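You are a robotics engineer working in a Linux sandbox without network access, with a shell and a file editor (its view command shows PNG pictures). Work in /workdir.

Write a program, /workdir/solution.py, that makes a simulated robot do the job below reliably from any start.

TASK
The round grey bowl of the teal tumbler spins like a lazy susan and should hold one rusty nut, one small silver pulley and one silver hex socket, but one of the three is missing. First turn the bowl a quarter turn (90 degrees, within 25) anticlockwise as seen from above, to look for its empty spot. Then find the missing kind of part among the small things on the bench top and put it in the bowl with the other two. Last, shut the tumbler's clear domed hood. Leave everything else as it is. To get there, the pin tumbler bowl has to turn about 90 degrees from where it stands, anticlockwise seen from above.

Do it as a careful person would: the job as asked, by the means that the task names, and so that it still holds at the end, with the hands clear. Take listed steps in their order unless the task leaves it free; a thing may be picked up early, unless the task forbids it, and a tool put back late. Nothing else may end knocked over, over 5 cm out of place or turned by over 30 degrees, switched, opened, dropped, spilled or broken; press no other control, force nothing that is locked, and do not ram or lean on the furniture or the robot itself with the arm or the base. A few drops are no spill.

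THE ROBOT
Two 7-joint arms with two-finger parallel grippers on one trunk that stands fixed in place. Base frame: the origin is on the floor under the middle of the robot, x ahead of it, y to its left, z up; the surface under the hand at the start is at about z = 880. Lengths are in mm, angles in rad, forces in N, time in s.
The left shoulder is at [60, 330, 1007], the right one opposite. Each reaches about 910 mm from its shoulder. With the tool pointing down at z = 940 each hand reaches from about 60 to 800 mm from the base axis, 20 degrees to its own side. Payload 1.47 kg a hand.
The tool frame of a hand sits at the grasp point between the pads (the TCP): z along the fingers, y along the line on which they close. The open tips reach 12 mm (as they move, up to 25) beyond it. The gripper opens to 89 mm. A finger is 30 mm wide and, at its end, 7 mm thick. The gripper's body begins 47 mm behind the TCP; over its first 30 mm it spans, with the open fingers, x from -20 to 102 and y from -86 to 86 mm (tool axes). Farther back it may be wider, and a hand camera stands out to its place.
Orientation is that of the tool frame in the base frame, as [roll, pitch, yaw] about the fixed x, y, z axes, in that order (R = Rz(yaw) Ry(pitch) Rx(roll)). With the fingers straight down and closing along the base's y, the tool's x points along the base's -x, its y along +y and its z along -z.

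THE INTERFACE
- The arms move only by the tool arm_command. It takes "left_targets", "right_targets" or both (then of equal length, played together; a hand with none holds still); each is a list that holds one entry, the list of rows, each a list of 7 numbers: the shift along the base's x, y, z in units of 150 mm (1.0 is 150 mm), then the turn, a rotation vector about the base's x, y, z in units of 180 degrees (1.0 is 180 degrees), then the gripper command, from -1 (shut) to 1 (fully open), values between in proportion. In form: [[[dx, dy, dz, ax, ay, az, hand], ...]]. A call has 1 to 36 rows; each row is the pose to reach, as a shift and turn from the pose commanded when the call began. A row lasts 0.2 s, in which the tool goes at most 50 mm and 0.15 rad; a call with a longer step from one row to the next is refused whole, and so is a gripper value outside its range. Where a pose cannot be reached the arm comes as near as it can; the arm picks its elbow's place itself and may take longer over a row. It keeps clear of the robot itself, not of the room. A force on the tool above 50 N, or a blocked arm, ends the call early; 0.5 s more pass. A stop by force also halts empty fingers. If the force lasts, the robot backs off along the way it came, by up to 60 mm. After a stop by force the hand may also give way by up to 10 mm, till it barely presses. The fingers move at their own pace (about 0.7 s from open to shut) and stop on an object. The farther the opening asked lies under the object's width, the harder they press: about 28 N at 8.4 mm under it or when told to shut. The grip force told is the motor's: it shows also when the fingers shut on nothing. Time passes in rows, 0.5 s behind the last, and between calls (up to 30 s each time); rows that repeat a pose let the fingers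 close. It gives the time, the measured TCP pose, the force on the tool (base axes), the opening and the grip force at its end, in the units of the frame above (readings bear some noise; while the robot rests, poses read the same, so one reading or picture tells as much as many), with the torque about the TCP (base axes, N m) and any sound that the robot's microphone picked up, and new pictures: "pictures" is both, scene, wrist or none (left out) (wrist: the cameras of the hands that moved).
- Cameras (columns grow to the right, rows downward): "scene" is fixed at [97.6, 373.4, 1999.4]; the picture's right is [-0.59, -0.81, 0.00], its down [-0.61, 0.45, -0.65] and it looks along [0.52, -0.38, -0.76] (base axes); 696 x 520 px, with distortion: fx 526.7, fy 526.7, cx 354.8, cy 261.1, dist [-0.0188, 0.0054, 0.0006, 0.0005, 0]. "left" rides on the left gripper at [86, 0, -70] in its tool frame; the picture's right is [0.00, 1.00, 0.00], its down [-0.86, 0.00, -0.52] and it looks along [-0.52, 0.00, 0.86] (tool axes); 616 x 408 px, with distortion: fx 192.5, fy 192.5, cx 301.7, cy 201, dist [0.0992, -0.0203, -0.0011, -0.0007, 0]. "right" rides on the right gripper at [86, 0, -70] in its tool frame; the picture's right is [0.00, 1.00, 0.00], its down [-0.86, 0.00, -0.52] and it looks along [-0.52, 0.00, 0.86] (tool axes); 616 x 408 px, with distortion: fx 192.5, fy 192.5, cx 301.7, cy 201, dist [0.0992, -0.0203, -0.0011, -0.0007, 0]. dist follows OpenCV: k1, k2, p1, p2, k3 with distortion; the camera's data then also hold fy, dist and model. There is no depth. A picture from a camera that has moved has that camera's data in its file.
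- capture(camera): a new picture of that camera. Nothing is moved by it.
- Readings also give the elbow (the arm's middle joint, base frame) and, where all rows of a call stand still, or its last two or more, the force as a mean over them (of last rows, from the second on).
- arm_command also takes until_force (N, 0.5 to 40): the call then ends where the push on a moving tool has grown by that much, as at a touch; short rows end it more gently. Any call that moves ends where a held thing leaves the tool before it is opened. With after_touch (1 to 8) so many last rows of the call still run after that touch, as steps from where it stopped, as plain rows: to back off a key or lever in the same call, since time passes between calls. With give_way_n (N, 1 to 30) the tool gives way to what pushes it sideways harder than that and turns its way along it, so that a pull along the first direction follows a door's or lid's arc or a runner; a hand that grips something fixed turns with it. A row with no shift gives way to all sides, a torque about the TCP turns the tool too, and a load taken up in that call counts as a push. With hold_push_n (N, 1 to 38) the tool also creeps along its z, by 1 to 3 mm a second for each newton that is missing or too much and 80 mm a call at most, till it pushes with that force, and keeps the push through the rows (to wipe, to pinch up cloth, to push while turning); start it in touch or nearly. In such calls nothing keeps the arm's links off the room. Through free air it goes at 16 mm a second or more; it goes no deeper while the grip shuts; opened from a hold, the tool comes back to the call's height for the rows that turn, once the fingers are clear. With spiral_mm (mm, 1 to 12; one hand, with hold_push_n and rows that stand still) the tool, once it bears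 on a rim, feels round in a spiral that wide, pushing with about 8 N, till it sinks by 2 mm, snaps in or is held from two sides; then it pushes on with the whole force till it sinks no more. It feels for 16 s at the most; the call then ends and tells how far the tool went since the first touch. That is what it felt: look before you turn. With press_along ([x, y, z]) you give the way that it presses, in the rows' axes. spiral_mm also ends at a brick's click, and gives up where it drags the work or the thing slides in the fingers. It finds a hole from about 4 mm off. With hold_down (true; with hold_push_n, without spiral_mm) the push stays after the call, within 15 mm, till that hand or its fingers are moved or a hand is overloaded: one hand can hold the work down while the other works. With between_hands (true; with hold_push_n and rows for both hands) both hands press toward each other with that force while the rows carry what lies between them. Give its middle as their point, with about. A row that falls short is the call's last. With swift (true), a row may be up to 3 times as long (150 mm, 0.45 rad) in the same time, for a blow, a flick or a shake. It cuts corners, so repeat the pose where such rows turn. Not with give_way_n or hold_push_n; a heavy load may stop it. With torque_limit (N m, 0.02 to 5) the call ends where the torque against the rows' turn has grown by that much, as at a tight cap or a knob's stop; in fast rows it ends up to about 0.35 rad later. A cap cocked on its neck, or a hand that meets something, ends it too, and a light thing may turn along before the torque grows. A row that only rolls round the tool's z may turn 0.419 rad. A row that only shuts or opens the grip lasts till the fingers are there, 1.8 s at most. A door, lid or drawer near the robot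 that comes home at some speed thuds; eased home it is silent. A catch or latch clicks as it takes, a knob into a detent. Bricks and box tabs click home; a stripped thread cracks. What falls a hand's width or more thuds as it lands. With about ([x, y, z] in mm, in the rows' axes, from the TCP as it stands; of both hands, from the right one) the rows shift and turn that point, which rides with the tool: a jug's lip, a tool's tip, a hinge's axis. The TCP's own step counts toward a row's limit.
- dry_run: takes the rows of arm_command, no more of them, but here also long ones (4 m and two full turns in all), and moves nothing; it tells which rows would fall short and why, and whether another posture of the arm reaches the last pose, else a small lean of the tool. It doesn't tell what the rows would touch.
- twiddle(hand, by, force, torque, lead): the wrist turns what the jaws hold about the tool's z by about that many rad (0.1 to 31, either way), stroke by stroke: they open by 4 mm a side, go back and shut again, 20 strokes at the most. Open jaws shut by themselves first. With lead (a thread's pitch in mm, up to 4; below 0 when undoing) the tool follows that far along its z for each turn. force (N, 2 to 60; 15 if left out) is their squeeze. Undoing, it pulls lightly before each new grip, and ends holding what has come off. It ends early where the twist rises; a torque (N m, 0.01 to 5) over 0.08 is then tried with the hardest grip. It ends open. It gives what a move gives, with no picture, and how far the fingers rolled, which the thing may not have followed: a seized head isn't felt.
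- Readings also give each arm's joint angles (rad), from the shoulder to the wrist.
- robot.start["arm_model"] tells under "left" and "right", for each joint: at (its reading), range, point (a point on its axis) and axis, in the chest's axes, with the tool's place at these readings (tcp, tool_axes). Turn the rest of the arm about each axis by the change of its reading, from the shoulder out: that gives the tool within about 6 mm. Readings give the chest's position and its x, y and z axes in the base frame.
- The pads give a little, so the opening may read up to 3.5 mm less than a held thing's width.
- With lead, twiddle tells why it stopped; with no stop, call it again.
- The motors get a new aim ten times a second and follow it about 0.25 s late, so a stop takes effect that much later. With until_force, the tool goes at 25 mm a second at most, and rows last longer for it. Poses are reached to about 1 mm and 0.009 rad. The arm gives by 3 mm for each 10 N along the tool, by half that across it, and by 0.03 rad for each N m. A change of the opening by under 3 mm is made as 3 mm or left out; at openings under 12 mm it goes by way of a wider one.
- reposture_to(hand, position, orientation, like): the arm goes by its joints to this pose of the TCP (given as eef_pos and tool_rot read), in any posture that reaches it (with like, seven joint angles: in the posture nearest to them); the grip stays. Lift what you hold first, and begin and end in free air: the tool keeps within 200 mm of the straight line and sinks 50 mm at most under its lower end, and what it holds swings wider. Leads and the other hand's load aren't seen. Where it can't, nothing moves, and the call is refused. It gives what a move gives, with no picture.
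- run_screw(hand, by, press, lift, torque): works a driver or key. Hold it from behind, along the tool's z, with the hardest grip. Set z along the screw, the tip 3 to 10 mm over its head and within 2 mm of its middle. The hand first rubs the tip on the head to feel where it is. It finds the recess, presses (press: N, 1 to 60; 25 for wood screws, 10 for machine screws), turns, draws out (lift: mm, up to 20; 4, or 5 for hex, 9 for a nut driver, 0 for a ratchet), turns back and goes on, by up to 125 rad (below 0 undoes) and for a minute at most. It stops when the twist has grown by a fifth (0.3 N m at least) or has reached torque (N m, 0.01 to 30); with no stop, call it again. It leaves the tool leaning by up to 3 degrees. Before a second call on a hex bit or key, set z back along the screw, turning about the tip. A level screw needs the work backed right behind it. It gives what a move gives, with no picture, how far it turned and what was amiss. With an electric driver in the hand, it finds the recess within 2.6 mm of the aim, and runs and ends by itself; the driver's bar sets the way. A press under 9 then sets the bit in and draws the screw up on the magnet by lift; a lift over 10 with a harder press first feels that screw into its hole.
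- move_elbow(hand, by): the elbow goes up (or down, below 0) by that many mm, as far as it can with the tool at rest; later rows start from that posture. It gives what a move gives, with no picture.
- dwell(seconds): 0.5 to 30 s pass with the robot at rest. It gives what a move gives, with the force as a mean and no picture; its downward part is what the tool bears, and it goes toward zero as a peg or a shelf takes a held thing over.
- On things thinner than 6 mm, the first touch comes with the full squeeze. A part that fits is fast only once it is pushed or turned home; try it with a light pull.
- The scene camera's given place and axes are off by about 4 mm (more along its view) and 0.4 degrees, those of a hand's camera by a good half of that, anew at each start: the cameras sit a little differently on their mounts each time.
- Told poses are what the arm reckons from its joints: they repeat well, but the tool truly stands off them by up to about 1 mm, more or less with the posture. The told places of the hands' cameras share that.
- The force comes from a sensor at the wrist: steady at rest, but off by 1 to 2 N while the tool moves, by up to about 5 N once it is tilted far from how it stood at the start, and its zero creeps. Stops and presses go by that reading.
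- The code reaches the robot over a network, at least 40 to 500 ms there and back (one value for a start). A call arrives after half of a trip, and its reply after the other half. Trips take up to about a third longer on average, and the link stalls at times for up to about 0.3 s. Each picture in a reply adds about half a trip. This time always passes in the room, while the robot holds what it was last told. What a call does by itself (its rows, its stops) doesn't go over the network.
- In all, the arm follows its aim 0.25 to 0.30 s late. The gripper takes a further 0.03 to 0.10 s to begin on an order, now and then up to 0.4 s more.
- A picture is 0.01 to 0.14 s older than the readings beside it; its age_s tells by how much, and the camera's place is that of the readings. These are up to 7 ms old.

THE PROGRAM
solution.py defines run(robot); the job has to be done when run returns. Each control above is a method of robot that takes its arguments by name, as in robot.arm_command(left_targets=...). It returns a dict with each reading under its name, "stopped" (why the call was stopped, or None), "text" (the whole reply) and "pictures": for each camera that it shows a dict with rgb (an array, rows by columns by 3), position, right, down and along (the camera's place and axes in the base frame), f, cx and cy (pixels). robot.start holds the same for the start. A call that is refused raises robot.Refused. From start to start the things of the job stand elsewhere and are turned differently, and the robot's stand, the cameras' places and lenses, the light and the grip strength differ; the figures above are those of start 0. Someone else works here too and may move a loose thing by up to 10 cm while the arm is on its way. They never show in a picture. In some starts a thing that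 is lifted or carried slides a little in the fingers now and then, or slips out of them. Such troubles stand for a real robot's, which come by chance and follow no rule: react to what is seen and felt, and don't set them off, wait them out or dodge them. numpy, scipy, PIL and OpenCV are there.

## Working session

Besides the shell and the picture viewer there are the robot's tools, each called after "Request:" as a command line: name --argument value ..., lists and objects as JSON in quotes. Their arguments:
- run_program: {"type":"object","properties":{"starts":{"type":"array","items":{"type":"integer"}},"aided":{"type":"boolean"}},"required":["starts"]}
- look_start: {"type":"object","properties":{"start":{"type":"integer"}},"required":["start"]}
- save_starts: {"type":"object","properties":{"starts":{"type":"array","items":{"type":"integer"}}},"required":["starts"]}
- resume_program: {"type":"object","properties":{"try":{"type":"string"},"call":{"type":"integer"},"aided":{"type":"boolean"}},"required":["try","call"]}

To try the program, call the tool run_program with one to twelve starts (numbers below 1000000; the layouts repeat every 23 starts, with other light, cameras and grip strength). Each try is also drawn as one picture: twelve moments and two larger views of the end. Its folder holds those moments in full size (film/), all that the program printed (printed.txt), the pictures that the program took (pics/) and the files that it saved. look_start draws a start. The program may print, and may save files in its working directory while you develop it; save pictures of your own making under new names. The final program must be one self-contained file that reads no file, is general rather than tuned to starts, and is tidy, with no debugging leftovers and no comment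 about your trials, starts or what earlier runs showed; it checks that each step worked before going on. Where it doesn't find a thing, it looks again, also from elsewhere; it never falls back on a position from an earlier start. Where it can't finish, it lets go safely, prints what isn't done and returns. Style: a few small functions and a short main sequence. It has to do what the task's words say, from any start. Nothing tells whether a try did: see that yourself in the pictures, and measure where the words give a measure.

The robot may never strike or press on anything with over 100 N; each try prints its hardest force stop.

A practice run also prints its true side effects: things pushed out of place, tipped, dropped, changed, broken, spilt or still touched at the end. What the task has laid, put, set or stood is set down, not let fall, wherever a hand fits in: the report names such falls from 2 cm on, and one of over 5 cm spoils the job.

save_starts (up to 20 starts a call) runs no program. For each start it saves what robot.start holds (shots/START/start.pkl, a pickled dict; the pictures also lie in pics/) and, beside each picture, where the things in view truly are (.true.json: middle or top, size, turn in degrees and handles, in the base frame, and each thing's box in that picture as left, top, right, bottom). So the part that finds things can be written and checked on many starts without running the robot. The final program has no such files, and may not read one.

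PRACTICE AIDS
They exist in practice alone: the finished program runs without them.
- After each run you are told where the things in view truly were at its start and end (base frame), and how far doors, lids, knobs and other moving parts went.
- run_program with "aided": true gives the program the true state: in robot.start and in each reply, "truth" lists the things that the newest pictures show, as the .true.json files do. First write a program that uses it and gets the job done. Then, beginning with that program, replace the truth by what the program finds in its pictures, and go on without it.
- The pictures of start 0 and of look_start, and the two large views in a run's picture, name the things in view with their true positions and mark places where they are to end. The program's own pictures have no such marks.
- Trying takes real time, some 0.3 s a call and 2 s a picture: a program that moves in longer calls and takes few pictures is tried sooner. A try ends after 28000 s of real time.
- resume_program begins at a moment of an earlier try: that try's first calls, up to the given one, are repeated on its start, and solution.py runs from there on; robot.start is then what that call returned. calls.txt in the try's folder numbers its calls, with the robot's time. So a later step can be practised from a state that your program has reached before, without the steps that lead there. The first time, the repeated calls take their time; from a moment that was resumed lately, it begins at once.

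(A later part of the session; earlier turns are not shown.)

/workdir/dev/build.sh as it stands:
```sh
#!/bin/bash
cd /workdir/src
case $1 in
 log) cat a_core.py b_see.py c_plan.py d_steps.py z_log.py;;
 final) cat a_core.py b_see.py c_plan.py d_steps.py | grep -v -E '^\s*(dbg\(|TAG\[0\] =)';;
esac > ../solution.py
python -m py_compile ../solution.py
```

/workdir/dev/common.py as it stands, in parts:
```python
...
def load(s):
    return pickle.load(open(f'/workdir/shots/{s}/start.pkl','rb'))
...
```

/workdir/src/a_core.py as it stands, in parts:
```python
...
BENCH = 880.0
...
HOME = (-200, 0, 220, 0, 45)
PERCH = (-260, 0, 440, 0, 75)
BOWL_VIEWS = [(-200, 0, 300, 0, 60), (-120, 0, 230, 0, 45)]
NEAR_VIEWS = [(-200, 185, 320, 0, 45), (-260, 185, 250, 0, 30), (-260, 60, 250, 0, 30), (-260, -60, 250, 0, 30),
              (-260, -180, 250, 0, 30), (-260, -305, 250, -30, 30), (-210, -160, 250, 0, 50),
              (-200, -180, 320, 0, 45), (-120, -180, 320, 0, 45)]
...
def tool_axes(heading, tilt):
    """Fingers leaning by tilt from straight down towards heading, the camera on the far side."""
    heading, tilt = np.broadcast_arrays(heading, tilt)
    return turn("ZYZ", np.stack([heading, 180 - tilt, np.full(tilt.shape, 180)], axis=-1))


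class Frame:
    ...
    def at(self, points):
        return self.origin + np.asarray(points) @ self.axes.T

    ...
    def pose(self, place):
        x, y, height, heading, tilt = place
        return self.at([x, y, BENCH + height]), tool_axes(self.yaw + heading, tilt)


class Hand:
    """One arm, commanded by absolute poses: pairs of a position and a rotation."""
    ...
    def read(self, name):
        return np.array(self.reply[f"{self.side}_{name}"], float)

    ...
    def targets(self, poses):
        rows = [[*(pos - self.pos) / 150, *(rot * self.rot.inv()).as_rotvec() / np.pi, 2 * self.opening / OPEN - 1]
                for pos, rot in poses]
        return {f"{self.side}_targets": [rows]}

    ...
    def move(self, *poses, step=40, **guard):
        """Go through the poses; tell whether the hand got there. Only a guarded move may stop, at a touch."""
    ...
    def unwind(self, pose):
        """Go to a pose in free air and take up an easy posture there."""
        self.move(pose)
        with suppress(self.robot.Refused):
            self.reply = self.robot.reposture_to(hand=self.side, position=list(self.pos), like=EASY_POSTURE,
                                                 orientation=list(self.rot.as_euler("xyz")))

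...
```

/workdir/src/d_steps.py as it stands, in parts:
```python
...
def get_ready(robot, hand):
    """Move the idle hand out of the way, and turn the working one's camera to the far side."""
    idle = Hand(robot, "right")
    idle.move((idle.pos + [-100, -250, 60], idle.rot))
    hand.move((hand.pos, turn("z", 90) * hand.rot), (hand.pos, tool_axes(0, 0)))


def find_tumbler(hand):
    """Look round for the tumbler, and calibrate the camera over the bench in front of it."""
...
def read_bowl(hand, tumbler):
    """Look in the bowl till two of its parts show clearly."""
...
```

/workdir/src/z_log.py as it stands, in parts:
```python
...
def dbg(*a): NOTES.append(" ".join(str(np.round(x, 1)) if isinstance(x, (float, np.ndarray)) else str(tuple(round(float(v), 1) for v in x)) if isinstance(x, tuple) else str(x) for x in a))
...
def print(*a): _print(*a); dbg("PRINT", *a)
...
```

```bash
cd /workdir; bash dev/build.sh log; cat dev/show.py; cat dev/e_stress.py; cat runs/014_start32/notes.txt | cut -c1-170 | tail -40; ls runs | tail -30
```

```text
import pickle, sys, numpy as np
np.set_printoptions(precision=2,suppress=True,linewidth=200)
log=pickle.load(open(f'/workdir/runs/{sys.argv[1]}/log.pkl','rb'))
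for i in range(int(sys.argv[2]),min(int(sys.argv[3]),len(log))):
    e=log[i]
    if 'left_eef_pos' in e and e['call']!='capture': print(i,e['call'][:3],e['tag'],e['time_s'],np.round(e['left_eef_pos']),np.array(e['left_tool_rot']),np.array(e['left_joint angles']),np.round(e['left_elbow']),e['left_grip_width'],e['left_wrist_force'],(e['stopped'] or '')[:70])

SOCKN = "sixteen millimeter hex socket"
def lay(hand, room, part, spot, heading, flat):
    tilt = 72 if flat and part.lying is None else 10
    rot = tool_axes(heading, tilt)
    pos = spot + [0, 0, (14 if tilt == 10 and part.lying is None else 26 if tilt > 10 else 4) + 10 * np.cos(np.radians(tilt)) + 15 * np.sin(np.radians(tilt))] - rot.apply([0, 0, 15])
    go_home(hand, room)
    hand.move(*route(hand, room, pos + 50 * UP, room.tumbler.pose(HOME)[0], rot)[::-1])
    hand.move((pos - 6 * UP, rot), step=5, until_force=3)
    hand.grip(45)
    hand.move(hand.raised(50))
    go_home(hand, room)

def where(hand, tumbler, spot):
    TAG[0] = "cheat"
    l = tumbler.local(spot)
    hand.look_from(tumbler.pose((-260, np.clip(l[1], -330, 420), 250, -20 if l[1] < -250 else 20 if l[1] > 300 else 0, 30)))
    return np.array(STATE[SOCKN]["centre"], float)

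def shove(hand, tumbler, c, wall):
    rot = tool_axes(0, 50); hand.opening = 0
    p = np.array([c[0] - 35, c[1], BENCH + 19]) - rot.apply([0, 0, 25])
    hand.move((p + 60 * UP, rot), (p, rot))
    hand.move((np.array([tumbler.origin[0] + wall - 25 - 27, p[1], p[2]]), rot), step=4, until_force=3)
    hand.move(hand.backed(60), hand.raised(150))

def run(robot):
    hand = Hand(robot, "left")
    get_ready(robot, hand)
    bowl = read_bowl(hand, find_tumbler(hand)); tumbler = bowl.tumbler; kind = KINDS[2]
    rng = np.random.default_rng(int(robot.start["pictures"]["left"]["rgb"].sum()))
    cases = [((-215, 0), -90, True, -104), ((-215, -370), -90, True, -114), ((-230, 380), 90, True, -130), ((-305, rng.uniform(-300, 200)), 0, True, None),
             ((-247, -12), 0, False, None), ((-170, 90), 0, True, None), ((-60, -180), 0, True, None), ((-150, 190), 0, True, None), ((-260, -470), -45, True, None), ((-190, 600), 60, True, None)]
    todo = [cases[i] for i in rng.permutation(len(cases))[:4]]; fails = 0
    while fails < 7:
        try:
            room, part = search_bench(hand, tumbler, kind)
            t = STATE[SOCKN]; dbg("TRUE", tumbler.local(np.array(t["centre"])), t.get("turn"), t.get("yaw"))
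            grasp = plan_grasp(hand, room, part, part.foot, range(UPRIGHT, 61, 5))
        except Failure as trouble:
            t = STATE[SOCKN]; print("LOST", trouble, tumbler.local(np.array(t["centre"]))); return
        try:
            pick(hand, room, part, grasp)
            if grasp.tilt > UPRIGHT:
                put_on_bench(hand, room, part); go_home(hand, room); continue
            if not todo:
                put_in_bowl(hand, room, part, empty_spot(bowl, contents(bowl))); go_home(hand, room); return
            xy, heading, flat, wall = case = todo[0]
            spot = tumbler.at([*xy, BENCH]); dbg("CASE", str(case))
            lay(hand, room, part, spot, heading, flat); todo.pop(0)
            if wall:
                shove(hand, tumbler, where(hand, tumbler, spot), wall); go_home(hand, room)
        except Failure as trouble:
            print("Again:", str(trouble)[:60]); fails += 1
            go_home(hand, room)
            if hand.holds(): put_on_bench(hand, room, part); go_home(hand, room); todo = todo[1:]
TRUE [-210.1  -87.2  892. ] None -118.0
plan [-212.  -87.  910.] (-30.0, 10.0, 49.0, 13.0)
width 24.8 [ 0.6 -0.4  0.2]
CASE ((-230, 380), 90, True, -130)
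PRINT Again: the arm fell short of its aim
plan [-214.  -82.  910.] (-36.0, 10.0, 48.8, 13.0)
   [ 276 stopped: stopped in row 9 (left hand): the force on the tool changed  [0.3, 0.3, 0.8] ]
touched down at [ 1.7  0.1 -0. ] [0.3 0.3 0.8] 24.8
PRINT CRASH ^^^^^^^^
  File "solution.py", line 152, in move
    raise Failure("the arm fell short of its aim")
<run_path>.Failure: the arm fell short of its aim

Traceback (most recent call last):
  File "solution.py", line 927, in run
    lay(hand, room, part, spot, heading, flat); todo.pop(0)
    ~~~^^^^^^^^^^^^^^^^^^^^^^^^^^^^^^^^^^^^^^^
  File "solution.py", line 885, in lay
    hand.move(*route(hand, room, pos + 50 * UP, room.tumbler.pose(HOME)[0], rot)[::-1])
    ~~~~~~~~~^^^^^^^^^^^^^^^^^^^^^^^^^^^^^^^^^^^^^^^^^^^^^^^^^^^^^^^^^^^^^^^^^^^^^^^^^^
  File "solution.py", line 152, in move
    raise Failure("the arm fell short of its aim")
<run_path>.Failure: the arm fell short of its aim

During handling of the above exception, another exception occurred:

Traceback (most recent call last):
  File "solution.py", line 964, in run
    try: real_run(spy)
         ~~~~~~~~^^^^^
  File "solution.py", line 933, in run
    if hand.holds(): put_on_bench(hand, room, part); go_home(hand, room); todo = todo[1:]
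                                                     ~~~~~~~^^^^^^^^^^^^
  File "solution.py", line 720, in go_home
    hand.move(*way_home(hand, room, start, rot))
    ~~~~~~~~~^^^^^^^^^^^^^^^^^^^^^^^^^^^^^^^^^^^
  File "solution.py", line 152, in move
    raise Failure("the arm fell short of its aim")
<run_path>.Failure: the arm fell short of its aim

008_start3
009_start28
009_start31
009_start32
009_start34
009_start38
009_start43
009_start45
010_start24
010_start27
010_start34
010_start43
011_start100
011_start112
012_start104
012_start107
012_start108
012_start111
012_start114
012_start115
012_start120
012_start135
013_start24
013_start25
013_start31
013_start34
014_start25
014_start27
014_start32
014_start43
```

```bash
cd /workdir; cat dev/rig.py; cat dev/t_room.py; cat dev/t_all2.py; cat dev/ed.py
```

```text
import sys, os, types, time; sys.path.insert(0,'/workdir/dev')
from common import *
np.set_printoptions(precision=1,suppress=True,linewidth=200)
def build(*names):
    m=types.ModuleType('S'); m.dbg=lambda *a:None; m.TAG=['']
    exec(compile(''.join(open(f'/workdir/src/{n}.py').read() for n in names),'S','exec'),m.__dict__); return m
MP=np.array([85.6,0,-69.4]); MA=np.array([[0,1,0],[-0.8558,0,-0.5173],[-0.5173,0,0.8558]])
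def entries(run):
    """[(tag, picture, state, fake hand)]"""
    log=pickle.load(open(f'/workdir/runs/{run}/log.pkl','rb')); out=[]
    for i,t,p,st,e in frames(run):
        j=i
        while 'left_eef_pos' not in log[j]: j-=1
        rot=Rotation.from_matrix(Rc(p).T@MA); pos=p['position']-rot.apply(MP)
        h=types.SimpleNamespace(pos=pos,rot=rot,opening=log[j]['left_grip_width'],camera_shift=np.zeros(3))
        h.measured=lambda h=h:(h.pos,h.rot); h.read=lambda n,h=h:h.opening
        out.append((t,p,st,h))
    return out
RUNS=[r for r in sorted(os.listdir('/workdir/runs')) if r[:3] in('009','010')]
def Bof(st): return np.array(st['pin tumbler bowl']['centre'])*[1,1,0]
SOCK='sixteen millimeter hex socket'
def calibrated(S,run):
    """[(tag, view, state)] with the camera calibrated"""
    E=entries(run); f=f'/workdir/runs/{run}/shift.npy'
    if not os.path.exists(f): np.save(f,S.camera_error([S.View(e[1],e[3]) for e in E if e[0] in('tumbler','bowl')][:3]))
    sh=np.load(f); out=[]
    for t,p,st,h in E:
        h.camera_shift=sh; out.append((t,S.View(p,h),st))
    return out
def surveys(E):
    """[(survey views, near view, grasp view, socket truth)]"""
    out=[]; i=0
    while i<len(E):
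        if E[i][0]=='survey':
            j=i
            while j<len(E) and E[j][0]=='survey': j+=1
            near=E[j] if j<len(E) and E[j][0]=='near' else None
            out.append(([e[1] for e in E[i:j]],near and near[1],(near or E[j-1])[2][SOCK],E[j-1][2][SOCK])); i=j
        else: i+=1
    return out
import re
def ucal(S,run):
    """[(tag, view)] and the last tumbler frame of an unaided logged run"""
    N=open(f'/workdir/runs/{run}/notes.txt').read()
    sh=np.array(re.search(r'shift \[(.*?)\]',N).group(1).split(),float)
    m=re.findall(r'^bowl \[(.*?)\] (\S+)',N,re.M)[-1]
    T=S.Frame(*np.array(m[0].split(),float),float(m[1])); out=[]
    for t,p,st,h in entries(run):
        h.camera_shift=sh; out.append((t,S.View(p,h)))
    return out,T
import sys; sys.path.insert(0,'/workdir/dev')
from rig import *
def groups(V):
    out=[];cur=[]
    for t,v in V:
        if t=='survey':
            if len(cur)>=8 and np.linalg.norm(v.position-cur[0].position)<8: out.append(cur); cur=[]
            cur.append(v)
        elif cur: out.append(cur); cur=[]
    return out+([cur] if cur else [])
def mapimg(S,room):
    a=np.full(room.taken.shape+(3,),230,np.uint8); a[room.taken]=(120,120,255); a[room.to_tall<0]=(60,60,60)
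    def px(x,y): return int((y-room.Y[0])/2),int((x-room.X[0])/2)
    for x0,y0,x1,y1 in ((-114,-510,126,-250),(-130,270,130,610)): cv2.rectangle(a,px(x0,y0),px(x1,y1),(255,0,0),1)
    return a[::-1,::-1]
if __name__=='__main__':
    S=build('a_core','b_see','c_plan')
    V,T=ucal(S,sys.argv[1]); G=groups(V); print([len(g) for g in G]); g=G[int(sys.argv[2])]
    ims=[mapimg(S,S.Room(T,g[:8]))]+([mapimg(S,S.Room(T,g))] if len(g)>8 else [])
    m=np.hstack(ims)
    pics=np.hstack([cv2.resize(g[i].rgb.astype(np.uint8),None,fx=.89,fy=.89) for i in map(int,sys.argv[3:])])
    W=max(m.shape[1],pics.shape[1]); save(np.vstack([np.pad(x,((0,0),(0,W-x.shape[1]),(0,0))) for x in (m,pics)]),'/tmp/m.png')
import sys; sys.path.insert(0,'/workdir/dev')
from t_room import *
from multiprocessing import Pool
S=build('a_core','b_see','c_plan'); cv2.setNumThreads(1)
def job(run):
    V,T=ucal(S,run); G=groups(V); out=[]
    S.dbg=lambda *a: out.append(f'{run[4:]} {n} '+' | '.join(a[1:]))
    G=G[:6] if run[:3]=='013' else G[:1]
    for g in G:
        n=len(g); S.likeliest_part(g,S.Room(T,g),S.KINDS[2])
    return out
if __name__=='__main__':
    runs=sorted(r for r in os.listdir('runs') if r[:3] in sys.argv[1:] or r in sys.argv[1:])
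    for o in Pool(2).imap(job,runs): print('\n'.join(o))
def edit(p,*pairs):
    p='/workdir/'+p; s=open(p).read()
    for a,b in pairs:
        assert s.count(a)==1,(p,a,s.count(a)); s=s.replace(a,b)
    open(p,'w').write(s)
```

```bash
cd /workdir; python dev/show.py 014_start32 225 285 | cut -c1-190; tail -12 runs/014_start32/calls.txt | cut -c1-250
```

```text
225 arm other 383.3 [448.  97. 911.] [-3.13 -0.21 -0.49] [-0.2   0.48  1.03  1.82  2.55 -0.94 -2.56] [ 225.  317. 1255.] 38.9 [0.1, -0.5, 0.1] 
226 arm other 385.4 [427.  98. 960.] [-3.13 -0.21 -0.49] [-0.29  0.38  1.14  1.8   2.65 -1.02 -2.62] [ 197.  322. 1271.] 38.9 [0.2, -0.1, -0.5] 
227 arm other 388.0 [ 462.  182. 1100.] [-3.13 -0.21 -0.49] [-0.61  0.54  1.53  1.44  2.52 -1.47 -2.77] [ 215.  374. 1258.] 38.9 [0.3, -0.5, 0.4] 
228 arm other 390.6 [ 402.  182. 1321.] [ 3.13 -1.31 -0.  ] [-1.7   0.5   2.95  1.97  1.78 -1.29 -1.75] [  58.  425. 1289.] 0.0 [0.8, -1.6, -0.7] 
229 rep other 394.8 [ 403.  183. 1320.] [ 3.13 -1.31  0.01] [ 1.23 -0.48 -0.07  1.96  1.86 -1.2  -1.78] [  33.  415. 1291.] 0.0 [1.0, -2.2, -0.8] 
231 arm survey 396.8 [ 464.  366. 1200.] [-3.14 -0.79 -0.01] [ 1.39 -0.69 -0.71  1.84  2.21 -1.21 -2.45] [  66.  489. 1258.] 0.0 [0.4, -1.6, 0.1] 
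232 dwe survey 397.9 [ 464.  368. 1200.] [-3.14 -0.79 -0.01] [ 1.39 -0.69 -0.71  1.84  2.2  -1.22 -2.44] [  66.  490. 1258.] 0.0 [0.4, -1.3, -0.4] 
235 arm survey 399.5 [ 404.  368. 1130.] [ 3.14 -0.53 -0.01] [ 1.35 -0.75 -0.72  2.    2.33 -1.33 -2.43] [  57.  504. 1248.] 0.0 [0.5, -0.8, 0.3] 
236 mov survey 401.1 [ 404.  367. 1130.] [ 3.14 -0.53 -0.01] [ 0.49 -0.41 -0.41  1.92  2.92 -1.08 -3.03] [   6.  383. 1295.] 0.0 [0.0, -1.1, 0.0] 
237 dwe survey 402.2 [ 404.  368. 1130.] [ 3.14 -0.53 -0.01] [ 0.5  -0.41 -0.42  1.92  2.92 -1.08 -3.03] [   6.  384. 1295.] 0.0 [0.1, -1.1, -0.1] 
240 arm survey 403.9 [ 404.  243. 1130.] [ 3.14 -0.53 -0.  ] [ 0.86 -0.34 -0.3   1.9   2.74 -1.12 -2.5 ] [  39.  377. 1300.] 0.0 [0.3, -1.3, -0.4] 
241 dwe survey 405.0 [ 403.  243. 1130.] [ 3.14 -0.53 -0.01] [ 0.85 -0.34 -0.3   1.91  2.74 -1.12 -2.5 ] [  39.  378. 1300.] 0.0 [0.4, -1.2, -0.2] 
244 arm survey 406.7 [ 402.  122. 1130.] [-3.14 -0.53 -0.01] [ 0.93 -0.09 -0.12  1.7   2.73 -1.18 -2.25] [  81.  312. 1303.] 0.0 [0.2, -0.8, 0.3] 
245 dwe survey 407.8 [ 402.  122. 1130.] [-3.14 -0.52 -0.01] [ 0.93 -0.09 -0.12  1.7   2.73 -1.18 -2.25] [  81.  313. 1303.] 0.0 [0.2, -1.2, 0.0] 
248 arm survey 409.5 [ 402.    2. 1130.] [-3.14 -0.52 -0.01] [ 1.01  0.26 -0.01  1.28  2.69 -1.32 -2.09] [ 128.  223. 1276.] 0.0 [0.5, -0.8, -0.1] 
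249 dwe survey 410.6 [ 402.    2. 1129.] [-3.14 -0.52 -0.01] [ 1.01  0.26 -0.01  1.29  2.69 -1.32 -2.09] [ 127.  224. 1277.] 0.0 [0.3, -1.0, -0.1] 
252 arm survey 412.6 [ 401. -123. 1129.] [ 3.14 -0.52 -0.53] [ 0.96  0.62  0.21  0.71  2.74 -1.38 -2.58] [ 173.  150. 1216.] 0.0 [0.2, -1.5, -0.8] 
253 mov survey 413.6 [ 401. -122. 1130.] [ 3.14 -0.52 -0.53] [ 0.96  0.61  0.21  0.72  2.74 -1.38 -2.58] [ 172.  151. 1217.] 0.0 [0.4, -0.7, -0.2] 
254 dwe survey 414.6 [ 401. -122. 1130.] [ 3.14 -0.52 -0.53] [ 0.96  0.61  0.21  0.72  2.74 -1.38 -2.58] [ 172.  151. 1217.] 0.0 [0.3, -0.6, -0.2] 
257 arm survey 416.6 [ 452.   22. 1130.] [ 3.14 -0.87 -0.01] [ 1.06  0.11  0.01  1.67  2.26 -1.04 -1.75] [ 101.  257. 1293.] 0.0 [0.6, -1.5, -0.1] 
258 dwe survey 417.7 [ 452.   22. 1130.] [-3.14 -0.87 -0.01] [ 1.06  0.11  0.01  1.67  2.26 -1.05 -1.75] [ 101.  256. 1293.] 0.0 [0.3, -1.4, -0.1] 
261 arm survey 419.1 [ 462.    3. 1200.] [-3.14 -0.78 -0.01] [ 0.96  0.33  0.05  1.07  2.46 -1.32 -2.12] [ 141.  210. 1267.] 0.0 [0.5, -1.4, -0.1] 
262 dwe survey 420.2 [ 462.    2. 1200.] [-3.14 -0.79 -0.01] [ 0.96  0.33  0.05  1.07  2.46 -1.31 -2.11] [ 140.  211. 1268.] 0.0 [0.3, -1.5, -0.2] 
265 arm survey 422.1 [ 463.  182. 1180.] [-3.14 -1.05 -0.01] [ 0.9  -0.37 -0.04  2.1   2.11 -0.86 -1.81] [  27.  375. 1299.] 0.0 [0.8, -1.8, -0.6] 
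266 arm other 436.4 [ 463.  182. 1100.] [ 3.14 -0.17 -0.52] [ 2.58 -0.63 -1.56  1.4   2.44 -1.55 -2.76] [ 234.  377. 1244.] 49.1 [0.2, -0.4, 0.0] 
267 arm other 446.2 [431.  96. 960.] [-3.14 -0.17 -0.52] [ 2.75 -0.63 -1.72  1.78  2.38 -1.18 -2.44] [ 245.  350. 1239.] 49.1 [0.6, -0.4, 0.3] 
268 arm other 449.2 [450.  95. 910.] [-3.14 -0.17 -0.52] [ 2.81 -0.7  -1.82  1.8   2.29 -1.1  -2.41] [ 265.  346. 1222.] 49.1 [0.7, -0.4, 0.3] 
269 arm other 450.4 [450.  95. 910.] [-3.14 -0.17 -0.52] [ 2.81 -0.7  -1.82  1.8   2.29 -1.1  -2.41] [ 265.  346. 1222.] 24.8 [0.6, -0.4, 0.2] 
270 arm other 453.2 [430.  95. 960.] [-3.14 -0.17 -0.52] [ 2.75 -0.63 -1.72  1.78  2.38 -1.18 -2.44] [ 245.  350. 1239.] 24.8 [0.4, 0.0, -0.4] 
271 arm other 455.9 [ 462.  183. 1101.] [-3.14 -0.17 -0.52] [ 2.58 -0.62 -1.57  1.4   2.45 -1.55 -2.77] [ 232.  377. 1246.] 24.8 [0.1, -0.2, -0.3] 
272 arm other 459.5 [ 461.  183. 1099.] [ 3.14 -0.17  1.08] [ 3.06 -0.48 -2.25  1.2   2.6  -1.66 -1.34] [ 228.  302. 1251.] 24.8 [0.4, 0.0, 0.0] 
273 arm other 460.8 [ 464.  182. 1098.] [ 3.13 -0.17  1.08] [ 3.06 -0.48 -2.24  1.2   2.6  -1.65 -1.34] [ 228.  303. 1251.] 24.8 [0.3, 0.2, 0.2] 
274 arm other 466.7 [429. 100. 959.] [ 3.13 -0.18 -1.12] [ 2.69 -1.02 -1.4   1.81  2.1  -1.42 -2.85] [ 303.  392. 1167.] 24.8 [0.3, -0.1, -0.2] 
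275 arm other 469.1 [449. 100. 923.] [ 3.13 -0.18 -1.12] [ 2.71 -1.08 -1.48  1.79  2.04 -1.37 -2.88] [ 314.  390. 1150.] 24.8 [0.0, 0.1, -0.2] 
276 arm other 471.6 [450. 100. 910.] [ 3.13 -0.18 -1.12] [ 2.71 -1.09 -1.5   1.82  2.02 -1.35 -2.87] [ 316.  392. 1147.] 24.8 [0.3, 0.3, 0.8] stopped in row 9 (left hand): the force on the t
277 arm other 472.7 [450. 100. 910.] [ 3.13 -0.17 -1.12] [ 2.71 -1.09 -1.5   1.82  2.02 -1.35 -2.87] [ 316.  391. 1147.] 38.9 [0.2, 0.0, 0.4] 
278 arm other 474.7 [428. 100. 960.] [ 3.13 -0.18 -1.12] [ 2.68 -1.03 -1.39  1.81  2.09 -1.42 -2.84] [ 304.  392. 1166.] 38.9 [0.5, 0.0, 0.4] 
279 arm other 477.0 [ 461.  182. 1035.] [ 3.13 -0.18 -1.12] [ 2.55 -1.06 -1.24  1.63  2.11 -1.66 -3.06] [ 293.  427. 1165.] 38.9 [0.6, -0.1, 0.1] 
268 449.2 s arm_command
269 450.4 s arm_command
270 453.2 s arm_command
271 455.9 s arm_command
272 459.5 s arm_command
273 460.8 s arm_command
274 466.7 s arm_command
275 469.1 s arm_command
276 471.6 s arm_command
277 472.7 s arm_command
278 474.7 s arm_command
279 477.0 s arm_command
```

```bash
cd /workdir; cat > dev/posture.py <<'E'
import pickle,sys,os,numpy as np
np.set_printoptions(precision=2,suppress=True,linewidth=200)
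for r in sorted(os.listdir('runs')):
    if r[:3] not in sys.argv[1:] or not os.path.exists(f'runs/{r}/log.pkl'): continue
    log=pickle.load(open(f'runs/{r}/log.pkl','rb'))
    Q=[(i,e['call'][:3],e['tag'],np.array(e['left_joint angles']),np.array(e['left_eef_pos'])) for i,e in enumerate(log) if 'left_joint angles' in e]
    q=np.array([x[3] for x in Q]); 
    flips=[(Q[k][0],Q[k][1],Q[k][2],int(np.sign(q[k,5]))) for k in range(1,len(Q)) if q[k,5]*q[k-1,5]<0]
    rng=np.array(log[0]['arm_model']['left']['range'])
    m=np.minimum(q-rng[:,0],rng[:,1]-q).min(axis=0)
    print(r[4:],len(log),'margin',m,flips[:6])
print(rng.T)
E
python dev/posture.py 011 012 013 014
```

```text
start100 153 margin [0.06 1.03 1.04 0.64 0.4  0.92 0.47] []
start112 472 margin [0.06 1.01 0.55 0.77 1.35 0.92 0.72] []
start104 268 margin [-0.01  0.89  0.54  0.53  0.39  0.92  0.38] []
start107 214 margin [0.75 0.94 1.31 0.29 0.36 0.92 0.34] [(88, 'arm', 'other', -1), (93, 'arm', 'other', 1)]
start108 283 margin [0.75 0.93 1.44 0.28 0.37 0.92 0.35] []
start111 162 margin [0.76 0.94 1.43 0.29 0.36 0.92 0.34] []
start114 258 margin [-0.01  1.03  0.29  0.63  0.4   0.92  0.45] [(83, 'arm', 'other', -1), (87, 'arm', 'other', 1)]
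start115 530 margin [0.77 0.94 1.01 0.28 0.35 0.92 0.35] []
start120 159 margin [0.01 0.71 0.59 0.4  0.43 0.92 0.48] []
start135 203 margin [0.05 0.96 0.62 0.62 0.3  0.92 0.37] []
start24 505 margin [ 1.53  0.92  1.12 -0.    0.12  0.92  0.55] [(164, 'arm', 'cheat', -1), (165, 'arm', 'cheat', 1)]
start25 593 margin [0.06 0.8  0.51 0.3  1.89 0.92 0.72] [(62, 'arm', 'other', -1), (67, 'arm', 'other', 1), (105, 'arm', 'other', -1), (109, 'arm', 'other', 1), (110, 'arm', 'other', -1), (113, 'arm', 'other', 1)]
start31 341 margin [-0.    0.87  1.22  0.76  1.6   0.92  0.72] [(64, 'arm', 'other', -1), (66, 'arm', 'other', 1)]
start34 269 margin [1.53 1.03 1.47 0.09 0.32 0.92 0.58] [(70, 'arm', 'cheat', -1), (72, 'arm', 'cheat', 1)]
start25 290 margin [1.53 1.01 2.01 0.16 0.86 0.31 0.72] [(68, 'arm', 'other', -1), (74, 'rep', 'other', 1)]
start27 801 margin [1.42 0.87 1.44 0.41 1.52 0.92 0.6 ] []
start32 280 margin [-0.01  0.74  0.11  0.25 -0.    0.   -0.01] [(65, 'arm', 'other', -1), (66, 'arm', 'other', 1), (71, 'arm', 'other', -1), (76, 'arm', 'other', 1), (125, 'arm', 'other', -1)]
start43 415 margin [1.53 0.93 1.28 0.42 0.75 0.18 0.25] [(246, 'arm', 'other', -1), (254, 'arm', 'other', 1)]
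[[-3.05 -2.02 -3.05 -0.05 -3.05 -1.66 -3.05]
 [ 3.05  2.06  3.05  3.16  3.05  3.11  3.05]]
```

```bash
cd /workdir; sed -n 226,232p runs/014_start32/calls.txt; cat > solution.py <<'E'
import numpy as np
def run(robot):
    r = robot.start
    pos, rot = r["left_eef_pos"], r["left_tool_rot"]
    print(pos, rot, r["left_joint angles"])
    for like in ([0.3, -0.8, 0.6, 2.3, -1.25, 1.0, 1.45],)*2 + ([1.23,-0.48,-0.07,1.96,-1.28,1.2,1.36],):
        try:
            r = robot.reposture_to(hand="left", position=list(pos), orientation=list(rot), like=like)
            print(r["left_joint angles"], r["time_s"], r["text"][:200])
        except robot.Refused as e:
            print("refused", e)
E
```

```text
226 385.4 s arm_command
227 388.0 s arm_command
228 390.6 s arm_command
229 394.8 s reposture_to
230 394.9 s dry_run
231 396.8 s arm_command
232 397.9 s dwell
```

Request:
resume_program --try "014_start32" --call 229 --aided true

```text
start 32: the program ran to its end; ended at 397 s after 3 calls; force stops 1, the hardest at 62 N; side effects: none; picture: runs/015_start32/film.png
truly, at the start (base frame, mm): pin tumbler bowl middle [664.0, 180.0, 988.0], turned to -0.0 degrees (shut 0.0, open 360.0); sixteen millimeter hex socket middle [496.0, -188.0, 897.0], turned -122.0 degrees; pin tumbler bowl floor top [664.0, 180.0, 976.0], turned -90.0 degrees; pin tumbler hood middle [766.0, 180.0, 1227.0], turned to 110.0 degrees (shut 0.0, open 110.0); settled yellow quart paint can middle [425.0, -400.0, 941.0], turned -90.0 degrees; paint shaker lid middle [659.0, -200.0, 1124.0], turned to -0.0 degrees (shut 0.0, open 110.0); paint shaker timer dial middle [541.0, -282.0, 924.0], turned to 0.0 degrees (shut 0.0, open 120.0); powder coat oven door middle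 [535.0, 620.0, 1068.0], turned to -0.0 degrees (shut 0.0, open 85.0); powder coat oven timer dial middle [531.0, 498.0, 924.0], turned to 0.0 degrees (shut 0.0, open 120.0); pin tumbler start button middle [556.0, 240.0, 905.0], slid to -0.0 (shut 0.0, open 3.0); lead screw coupler middle [558.0, 350.0, 892.0], turned 90.0 degrees; belt pulley middle [634.0, 180.0, 984.0], turned 90.0 degrees; paint shaker cradle middle [664.0, -200.0, 998.0], slid to -0.0 (shut -30.0, open 30.0); pin tumbler timer dial middle [551.0, 118.0, 924.0], turned to 0.0 degrees (shut 0.0, open 120.0); paint shaker start button middle [546.0, -120.0, 905.0], slid to -0.0 (shut 0.0, open 3.0)
truly, at the end (base frame, mm): pin tumbler bowl middle [664.0, 180.0, 988.0], turned to -0.0 degrees (shut 0.0, open 360.0); sixteen millimeter hex socket middle [452.0, 95.0, 892.0], turned -118.0 degrees; pin tumbler bowl floor top [664.0, 180.0, 976.0], turned -90.0 degrees; pin tumbler hood middle [766.0, 180.0, 1227.0], turned to 110.0 degrees (shut 0.0, open 110.0); belt pulley middle [634.0, 180.0, 984.0], turned 90.0 degrees; pin tumbler timer dial middle [551.0, 118.0, 924.0], turned to 0.0 degrees (shut 0.0, open 120.0); frothy silicone cup middle [415.0, -680.0, 920.0], turned 90.0 degrees; settled yellow quart paint can middle [425.0, -400.0, 941.0], turned -90.0 degrees; pin tumbler start button middle [556.0, 240.0, 905.0], slid to -0.0 (shut 0.0, open 3.0)
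truly, parts that move: pin tumbler bowl turns from 0 (shut) to 360 (open) degrees: -0 at the start, -0 to -0 on the way, -0 at the end; pin tumbler hood turns from 0 (shut) to 110 (open) degrees: 110 at the start, 110 to 110 on the way, 110 at the end; paint shaker lid turns from 0 (shut) to 110 (open) degrees: -0 at the start, -0 to -0 on the way, -0 at the end; paint shaker timer dial turns from 0 (shut) to 120 (open) degrees: 0 at the start, 0 to 0 on the way, 0 at the end; powder coat oven door turns from 0 (shut) to 85 (open) degrees: -0 at the start, -0 to -0 on the way, -0 at the end; powder coat oven timer dial turns from 0 (shut) to 120 (open) degrees: 0 at the start, 0 to 0 on the way, 0 at the end; pin tumbler start button slides from 0 (shut) to 3 (open) mm: -0 at the start, -0 to -0 on the way, -0 at the end; paint shaker cradle slides from -30 (shut) to 30 (open) mm: -0 at the start, -0 to -0 on the way, -0 at the end
[402.7, 183.1, 1320.4] [3.131, -1.309, 0.005] [1.225, -0.482, -0.068, 1.96, 1.861, -1.199, -1.777]
[1.225, -0.482, -0.068, 1.958, 1.861, -1.199, -1.777] 395.6 time_s: 395.6
left_eef_pos: [402.7, 182.9, 1320.5]
left_tool_rot: [3.135, -1.309, 0.004]
left_wrist_force: [0.9, -2.2, -0.9]
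left_ft_torque: [0.06, -0.14, 0.34]
left_grip_width: 0.0
left_grasp_force: 
[1.225, -0.482, -0.068, 1.958, 1.861, -1.199, -1.777] 396.5 time_s: 396.5
left_eef_pos: [402.7, 182.9, 1320.5]
left_tool_rot: [3.135, -1.309, 0.004]
left_wrist_force: [1.0, -2.2, -0.9]
left_ft_torque: [0.06, -0.13, 0.34]
left_grip_width: 0.0
left_grasp_force: 
[1.307, -0.485, -0.117, 1.962, 1.829, -1.234, -1.765] 397.4 time_s: 397.4
left_eef_pos: [403.1, 183.3, 1320.4]
left_tool_rot: [3.136, -1.309, 0.002]
left_wrist_force: [1.2, -1.7, -1.1]
left_ft_torque: [0.06, -0.15, 0.28]
left_grip_width: 0.0
left_grasp_force:
```

```bash
cd /workdir; cat > dev/e_reach.py <<'E'

def run(robot):
    hand = Hand(robot, "left")
    get_ready(robot, hand)
    bowl = read_bowl(hand, find_tumbler(hand)); tumbler = bowl.tumbler
    hand.unwind(tumbler.pose(PERCH))
    for place in NEAR_VIEWS:
        hand.move(tumbler.pose(place))
        if hand.read("elbow")[2] < hand.shoulder[2] + 250: hand.reply = robot.move_elbow(hand="left", by=150)
    hand.move(tumbler.pose(BOWL_VIEWS[0]))
    home = tumbler.pose(HOME)[0]
    dbg("tumbler", tumbler.origin, hand.read("joint angles"))
    for x, y in ((-210, -200), (-210, 0), (-210, 200), (-280, 0), (-150, -180), (-150, 180), (-18, 0)):
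        out = ""
        for heading in range(-90, 91, 15):
            rot = tool_axes(heading, 10)
            goal = tumbler.at([x, y, BENCH + (130 if x > -50 else 30)])
            via = np.append(home[:2], goal[2] + (90 if x > -50 else 50))
            poses = [(home, rot), (via, rot), (np.append(goal[:2], via[2]), rot), (goal, rot)]
            out += "X" if "fall short" in robot.dry_run(**hand.targets(poses))["text"] else "."
        dbg(str((x, y)), out)
E
cat src/a_core.py src/b_see.py src/c_plan.py src/d_steps.py dev/e_reach.py src/z_log.py > solution.py
```

```text
(no output)
```

Request:
run_program --starts '[100,112,107]' --aided true

```text
start 100: the program ran to its end; ended at 71 s after 125 calls; force stops 0; side effects: none; picture: runs/016_start100/film.png
truly, at the start (base frame, mm): pin tumbler bowl middle [664.0, 30.0, 988.0], turned to -0.0 degrees (shut 0.0, open 360.0); sixteen millimeter hex socket middle [371.0, -300.0, 897.0], turned 143.0 degrees; pin tumbler bowl floor top [664.0, 30.0, 976.0], turned -90.0 degrees; pin tumbler hood middle [766.0, 30.0, 1227.0], turned to 110.0 degrees (shut 0.0, open 110.0); powder coat oven door middle [535.0, 470.0, 1068.0], turned to -0.0 degrees (shut 0.0, open 85.0); paint shaker lid middle [659.0, -350.0, 1124.0], turned to -0.0 degrees (shut 0.0, open 110.0); powder coat oven timer dial middle [531.0, 348.0, 924.0], turned to 0.0 degrees (shut 0.0, open 120.0); settled yellow quart paint can middle [425.0, -550.0, 941.0], turned -90.0 degrees; paint shaker timer dial middle [541.0, -432.0, 924.0], turned to 0.0 degrees (shut 0.0, open 120.0); powder coat oven heat dial middle [531.0, 470.0, 924.0], turned to 0.0 degrees (shut 0.0, open 120.0); paint shaker start button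 middle [546.0, -270.0, 905.0], slid to -0.0 (shut 0.0, open 3.0); paint shaker cradle middle [664.0, -350.0, 998.0], slid to -0.0 (shut -30.0, open 30.0); lead screw coupler middle [558.0, 200.0, 892.0], turned 90.0 degrees; paint shaker middle [670.0, -350.0, 1000.0], turned -90.0 degrees
truly, at the end (base frame, mm): pin tumbler bowl middle [664.0, 30.0, 988.0], turned to -0.0 degrees (shut 0.0, open 360.0); sixteen millimeter hex socket middle [371.0, -300.0, 897.0], turned 143.0 degrees; pin tumbler bowl floor top [664.0, 30.0, 976.0], turned -90.0 degrees; pin tumbler hood middle [766.0, 30.0, 1227.0], turned to 110.0 degrees (shut 0.0, open 110.0); belt pulley middle [634.0, 30.0, 984.0], turned 90.0 degrees; pin tumbler timer dial middle [551.0, -32.0, 924.0], turned to 0.0 degrees (shut 0.0, open 120.0); pin tumbler start button middle [556.0, 90.0, 905.0], slid to -0.0 (shut 0.0, open 3.0); pin tumbler middle [670.0, 30.0, 990.0], turned -90.0 degrees; lead screw coupler middle [558.0, 200.0, 892.0], turned 90.0 degrees; settled yellow quart paint can middle [425.0, -550.0, 941.0], turned -90.0 degrees; powder coat oven timer dial middle [531.0, 348.0, 924.0], turned to 0.0 degrees (shut 0.0, open 120.0); paint shaker start button middle [546.0, -270.0, 905.0], slid to -0.0 (shut 0.0, open 3.0); paint shaker lid middle [659.0, -350.0, 1124.0], turned to -0.0 degrees (shut 0.0, open 110.0)
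truly, parts that move: pin tumbler bowl turns from 0 (shut) to 360 (open) degrees: -0 at the start, -0 to -0 on the way, -0 at the end; pin tumbler hood turns from 0 (shut) to 110 (open) degrees: 110 at the start, 110 to 110 on the way, 110 at the end; powder coat oven door turns from 0 (shut) to 85 (open) degrees: -0 at the start, -0 to -0 on the way, -0 at the end; paint shaker lid turns from 0 (shut) to 110 (open) degrees: -0 at the start, -0 to -0 on the way, -0 at the end; powder coat oven timer dial turns from 0 (shut) to 120 (open) degrees: 0 at the start, 0 to 0 on the way, 0 at the end; paint shaker timer dial turns from 0 (shut) to 120 (open) degrees: 0 at the start, 0 to 0 on the way, 0 at the end; powder coat oven heat dial turns from 0 (shut) to 120 (open) degrees: 0 at the start, 0 to 0 on the way, 0 at the end; paint shaker start button slides from 0 (shut) to 3 (open) mm: -0 at the start, -0 to -0 on the way, -0 at the end

start 112: the program ran to its end; ended at 62 s after 122 calls; force stops 0; side effects: none; picture: runs/016_start112/film.png
truly, at the start (base frame, mm): pin tumbler bowl middle [714.0, 80.0, 988.0], turned to -0.0 degrees (shut 0.0, open 360.0); sixteen millimeter hex socket middle [792.0, -105.0, 897.0], turned -153.0 degrees; pin tumbler bowl floor top [714.0, 80.0, 976.0], turned -90.0 degrees; pin tumbler hood middle [816.0, 80.0, 1227.0], turned to 110.0 degrees (shut 0.0, open 110.0); powder coat oven door middle [585.0, 520.0, 1068.0], turned to -0.0 degrees (shut 0.0, open 85.0); settled yellow quart paint can middle [475.0, -500.0, 941.0], turned -90.0 degrees; paint shaker lid middle [709.0, -300.0, 1124.0], turned to -0.0 degrees (shut 0.0, open 110.0); powder coat oven timer dial middle [581.0, 398.0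, 924.0], turned to 0.0 degrees (shut 0.0, open 120.0); paint shaker timer dial middle [591.0, -382.0, 924.0], turned to 0.0 degrees (shut 0.0, open 120.0); paint shaker start button middle [596.0, -220.0, 905.0], slid to -0.0 (shut 0.0, open 3.0); powder coat oven heat dial middle [581.0, 520.0, 924.0], turned to 0.0 degrees (shut 0.0, open 120.0); lead screw coupler middle [608.0, 250.0, 892.0], turned 90.0 degrees
truly, at the end (base frame, mm): pin tumbler bowl middle [714.0, 80.0, 988.0], turned to -0.0 degrees (shut 0.0, open 360.0); sixteen millimeter hex socket middle [792.0, -105.0, 897.0], turned -153.0 degrees; pin tumbler bowl floor top [714.0, 80.0, 976.0], turned -90.0 degrees; pin tumbler hood middle [816.0, 80.0, 1227.0], turned to 110.0 degrees (shut 0.0, open 110.0); belt pulley middle [684.0, 80.0, 984.0], turned 90.0 degrees; pin tumbler timer dial middle [601.0, 18.0, 924.0], turned to 0.0 degrees (shut 0.0, open 120.0); pin tumbler start button middle [606.0, 140.0, 905.0], slid to -0.0 (shut 0.0, open 3.0); pin tumbler middle [720.0, 80.0, 990.0], turned -90.0 degrees; lead screw coupler middle [608.0, 250.0, 892.0], turned 90.0 degrees; powder coat oven timer dial middle [581.0, 398.0, 924.0], turned to 0.0 degrees (shut 0.0, open 120.0); paint shaker start button middle [596.0, -220.0, 905.0], slid to -0.0 (shut 0.0, open 3.0); paint shaker lid middle [709.0, -300.0, 1124.0], turned to -0.0 degrees (shut 0.0, open 110.0); settled yellow quart paint can middle [475.0, -500.0, 941.0], turned -90.0 degrees
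truly, parts that move: pin tumbler bowl turns from 0 (shut) to 360 (open) degrees: -0 at the start, -0 to -0 on the way, -0 at the end; pin tumbler hood turns from 0 (shut) to 110 (open) degrees: 110 at the start, 110 to 110 on the way, 110 at the end; powder coat oven door turns from 0 (shut) to 85 (open) degrees: -0 at the start, -0 to -0 on the way, -0 at the end; paint shaker lid turns from 0 (shut) to 110 (open) degrees: -0 at the start, -0 to -0 on the way, -0 at the end; powder coat oven timer dial turns from 0 (shut) to 120 (open) degrees: 0 at the start, 0 to 0 on the way, 0 at the end; paint shaker timer dial turns from 0 (shut) to 120 (open) degrees: 0 at the start, 0 to 0 on the way, 0 at the end; paint shaker start button slides from 0 (shut) to 3 (open) mm: -0 at the start, -0 to -0 on the way, -0 at the end; powder coat oven heat dial turns from 0 (shut) to 120 (open) degrees: 0 at the start, 0 to 0 on the way, 0 at the end

start 107: the program ran to its end; ended at 82 s after 127 calls; force stops 0; side effects: none; picture: runs/016_start107/film.png
truly, at the start (base frame, mm): pin tumbler bowl middle [614.0, 130.0, 988.0], turned to -0.0 degrees (shut 0.0, open 360.0); sixteen millimeter hex socket middle [540.0, -59.0, 897.0], turned 105.0 degrees; pin tumbler bowl floor top [614.0, 130.0, 976.0], turned -90.0 degrees; pin tumbler hood middle [716.0, 130.0, 1227.0], turned to 110.0 degrees (shut 0.0, open 110.0); paint shaker lid middle [609.0, -250.0, 1124.0], turned to -0.0 degrees (shut 0.0, open 110.0); settled yellow quart paint can middle [375.0, -450.0, 941.0], turned -90.0 degrees; powder coat oven door middle [485.0, 570.0, 1068.0], turned to -0.0 degrees (shut 0.0, open 85.0); paint shaker timer dial middle [491.0, -332.0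, 924.0], turned to 0.0 degrees (shut 0.0, open 120.0); powder coat oven timer dial middle [481.0, 448.0, 924.0], turned to 0.0 degrees (shut 0.0, open 120.0); paint shaker cradle middle [614.0, -250.0, 998.0], slid to -0.0 (shut -30.0, open 30.0); lead screw coupler middle [508.0, 300.0, 892.0], turned 90.0 degrees; pin tumbler start button middle [506.0, 190.0, 905.0], slid to -0.0 (shut 0.0, open 3.0); paint shaker start button middle [496.0, -170.0, 905.0], slid to -0.0 (shut 0.0, open 3.0); belt pulley middle [584.0, 130.0, 984.0], turned 90.0 degrees; powder coat oven heat dial middle [481.0, 570.0, 924.0], turned to 0.0 degrees (shut 0.0, open 120.0); paint shaker middle [620.0, -250.0, 1000.0], turned -90.0 degrees
truly, at the end (base frame, mm): pin tumbler bowl middle [614.0, 130.0, 988.0], turned to -0.0 degrees (shut 0.0, open 360.0); sixteen millimeter hex socket middle [540.0, -59.0, 897.0], turned 105.0 degrees; pin tumbler bowl floor top [614.0, 130.0, 976.0], turned -90.0 degrees; pin tumbler hood middle [716.0, 130.0, 1227.0], turned to 110.0 degrees (shut 0.0, open 110.0); belt pulley middle [584.0, 130.0, 984.0], turned 90.0 degrees; pin tumbler timer dial middle [501.0, 68.0, 924.0], turned to 0.0 degrees (shut 0.0, open 120.0); pin tumbler start button middle [506.0, 190.0, 905.0], slid to -0.0 (shut 0.0, open 3.0); pin tumbler middle [620.0, 130.0, 990.0], turned -90.0 degrees; lead screw coupler middle [508.0, 300.0, 892.0], turned 90.0 degrees; settled yellow quart paint can middle [375.0, -450.0, 941.0], turned -90.0 degrees; powder coat oven timer dial middle [481.0, 448.0, 924.0], turned to 0.0 degrees (shut 0.0, open 120.0); paint shaker start button middle [496.0, -170.0, 905.0], slid to -0.0 (shut 0.0, open 3.0); frothy silicone cup middle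 [365.0, -730.0, 920.0], turned 90.0 degrees; paint shaker lid middle [609.0, -250.0, 1124.0], turned to -0.0 degrees (shut 0.0, open 110.0)
truly, parts that move: pin tumbler bowl turns from 0 (shut) to 360 (open) degrees: -0 at the start, -0 to -0 on the way, -0 at the end; pin tumbler hood turns from 0 (shut) to 110 (open) degrees: 110 at the start, 110 to 110 on the way, 110 at the end; paint shaker lid turns from 0 (shut) to 110 (open) degrees: -0 at the start, -0 to -0 on the way, -0 at the end; powder coat oven door turns from 0 (shut) to 85 (open) degrees: -0 at the start, -0 to -0 on the way, -0 at the end; paint shaker timer dial turns from 0 (shut) to 120 (open) degrees: 0 at the start, 0 to 0 on the way, 0 at the end; powder coat oven timer dial turns from 0 (shut) to 120 (open) degrees: 0 at the start, 0 to 0 on the way, 0 at the end; paint shaker cradle slides from -30 (shut) to 30 (open) mm: -0 at the start, -0 to -0 on the way, -0 at the end; pin tumbler start button slides from 0 (shut) to 3 (open) mm: -0 at the start, -0 to -0 on the way, -0 at the end
```

```bash
cd /workdir; bash dev/build.sh log; for r in runs/016_*; do tail -8 $r/notes.txt; done; python - <<'E'
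import json,glob
for s in range(23):
    f=glob.glob(f'/workdir/shots/{s}/pics/*scene*.true.json') or glob.glob(f'/workdir/shots/{s}/**/*.true.json',recursive=True)
    if not f: continue
    T={}
    for g in glob.glob(f'/workdir/shots/{s}/**/*.true.json',recursive=True):
        d=json.load(open(g)); d=d if isinstance(d,list) else d.get('things',d)
        for t in d: T[t['name']]=t
    b=T.get('pin tumbler bowl',{}).get('centre'); k=T.get('sixteen millimeter hex socket',{}).get('centre')
    print(s,b,k)
E
```

```text
tumbler [664.8  30.7   0. ] [ 0.8 -0.4  0.1  2.2 -1.   0.8  1.4]
(-210, -200) .............
(-210, 0) .............
(-210, 200) .............
(-280, 0) .............
(-150, -180) .............
(-150, 180) .............
(-18, 0) X........XXXX
tumbler [614.4 129.7   0. ] [ 0.3 -0.9  0.3  2.5 -0.5  0.6  0.9]
(-210, -200) .............
(-210, 0) .............
(-210, 200) .............
(-280, 0) .............
(-150, -180) .............
(-150, 180) .............
(-18, 0) .............
tumbler [715.   79.8   0. ] [ 0.7 -0.4 -0.1  2.2 -1.1  0.7  1.3]
(-210, -200) .............
(-210, 0) .............
(-210, 200) .............
(-280, 0) .............
(-150, -180) .............
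(-150, 180) .............
(-18, 0) XXXXXXXXXXXXX
0 [614.0, 130.0, 988.0] [581.0, -27.0, 897.0]
1 [614.0, 130.0, 988.0] [317.0, -24.0, 897.0]
2 [664.0, 130.0, 988.0] [431.0, -46.0, 897.0]
3 [614.0, 130.0, 988.0] [397.0, -139.0, 897.0]
4 [614.0, 130.0, 988.0] [328.0, -90.0, 897.0]
5 [614.0, 80.0, 988.0] [610.0, -86.0, 897.0]
6 [714.0, 130.0, 988.0] [431.0, -140.0, 897.0]
7 [714.0, 80.0, 988.0] [529.0, -11.0, 897.0]
8 [664.0, 30.0, 988.0] [371.0, -300.0, 897.0]
9 [664.0, 180.0, 988.0] [496.0, -188.0, 897.0]
10 [614.0, 130.0, 988.0] [346.0, -118.0, 897.0]
11 [714.0, 130.0, 988.0] [508.0, 77.0, 897.0]
12 [664.0, 80.0, 988.0] [554.0, -119.0, 897.0]
13 [614.0, 130.0, 988.0] [332.0, -119.0, 897.0]
14 [664.0, 130.0, 988.0] [429.0, -47.0, 897.0]
15 [614.0, 130.0, 988.0] [540.0, -59.0, 897.0]
16 [614.0, 130.0, 988.0] [503.0, -53.0, 897.0]
17 [614.0, 130.0, 988.0] [450.0, -170.0, 897.0]
18 [664.0, 80.0, 988.0] [484.0, -27.0, 897.0]
19 [614.0, 130.0, 988.0] [334.0, -239.0, 897.0]
20 [714.0, 80.0, 988.0] [792.0, -105.0, 897.0]
21 [614.0, 130.0, 988.0] [387.0, -187.0, 897.0]
22 [664.0, 30.0, 988.0] [573.0, -179.0, 897.0]
```

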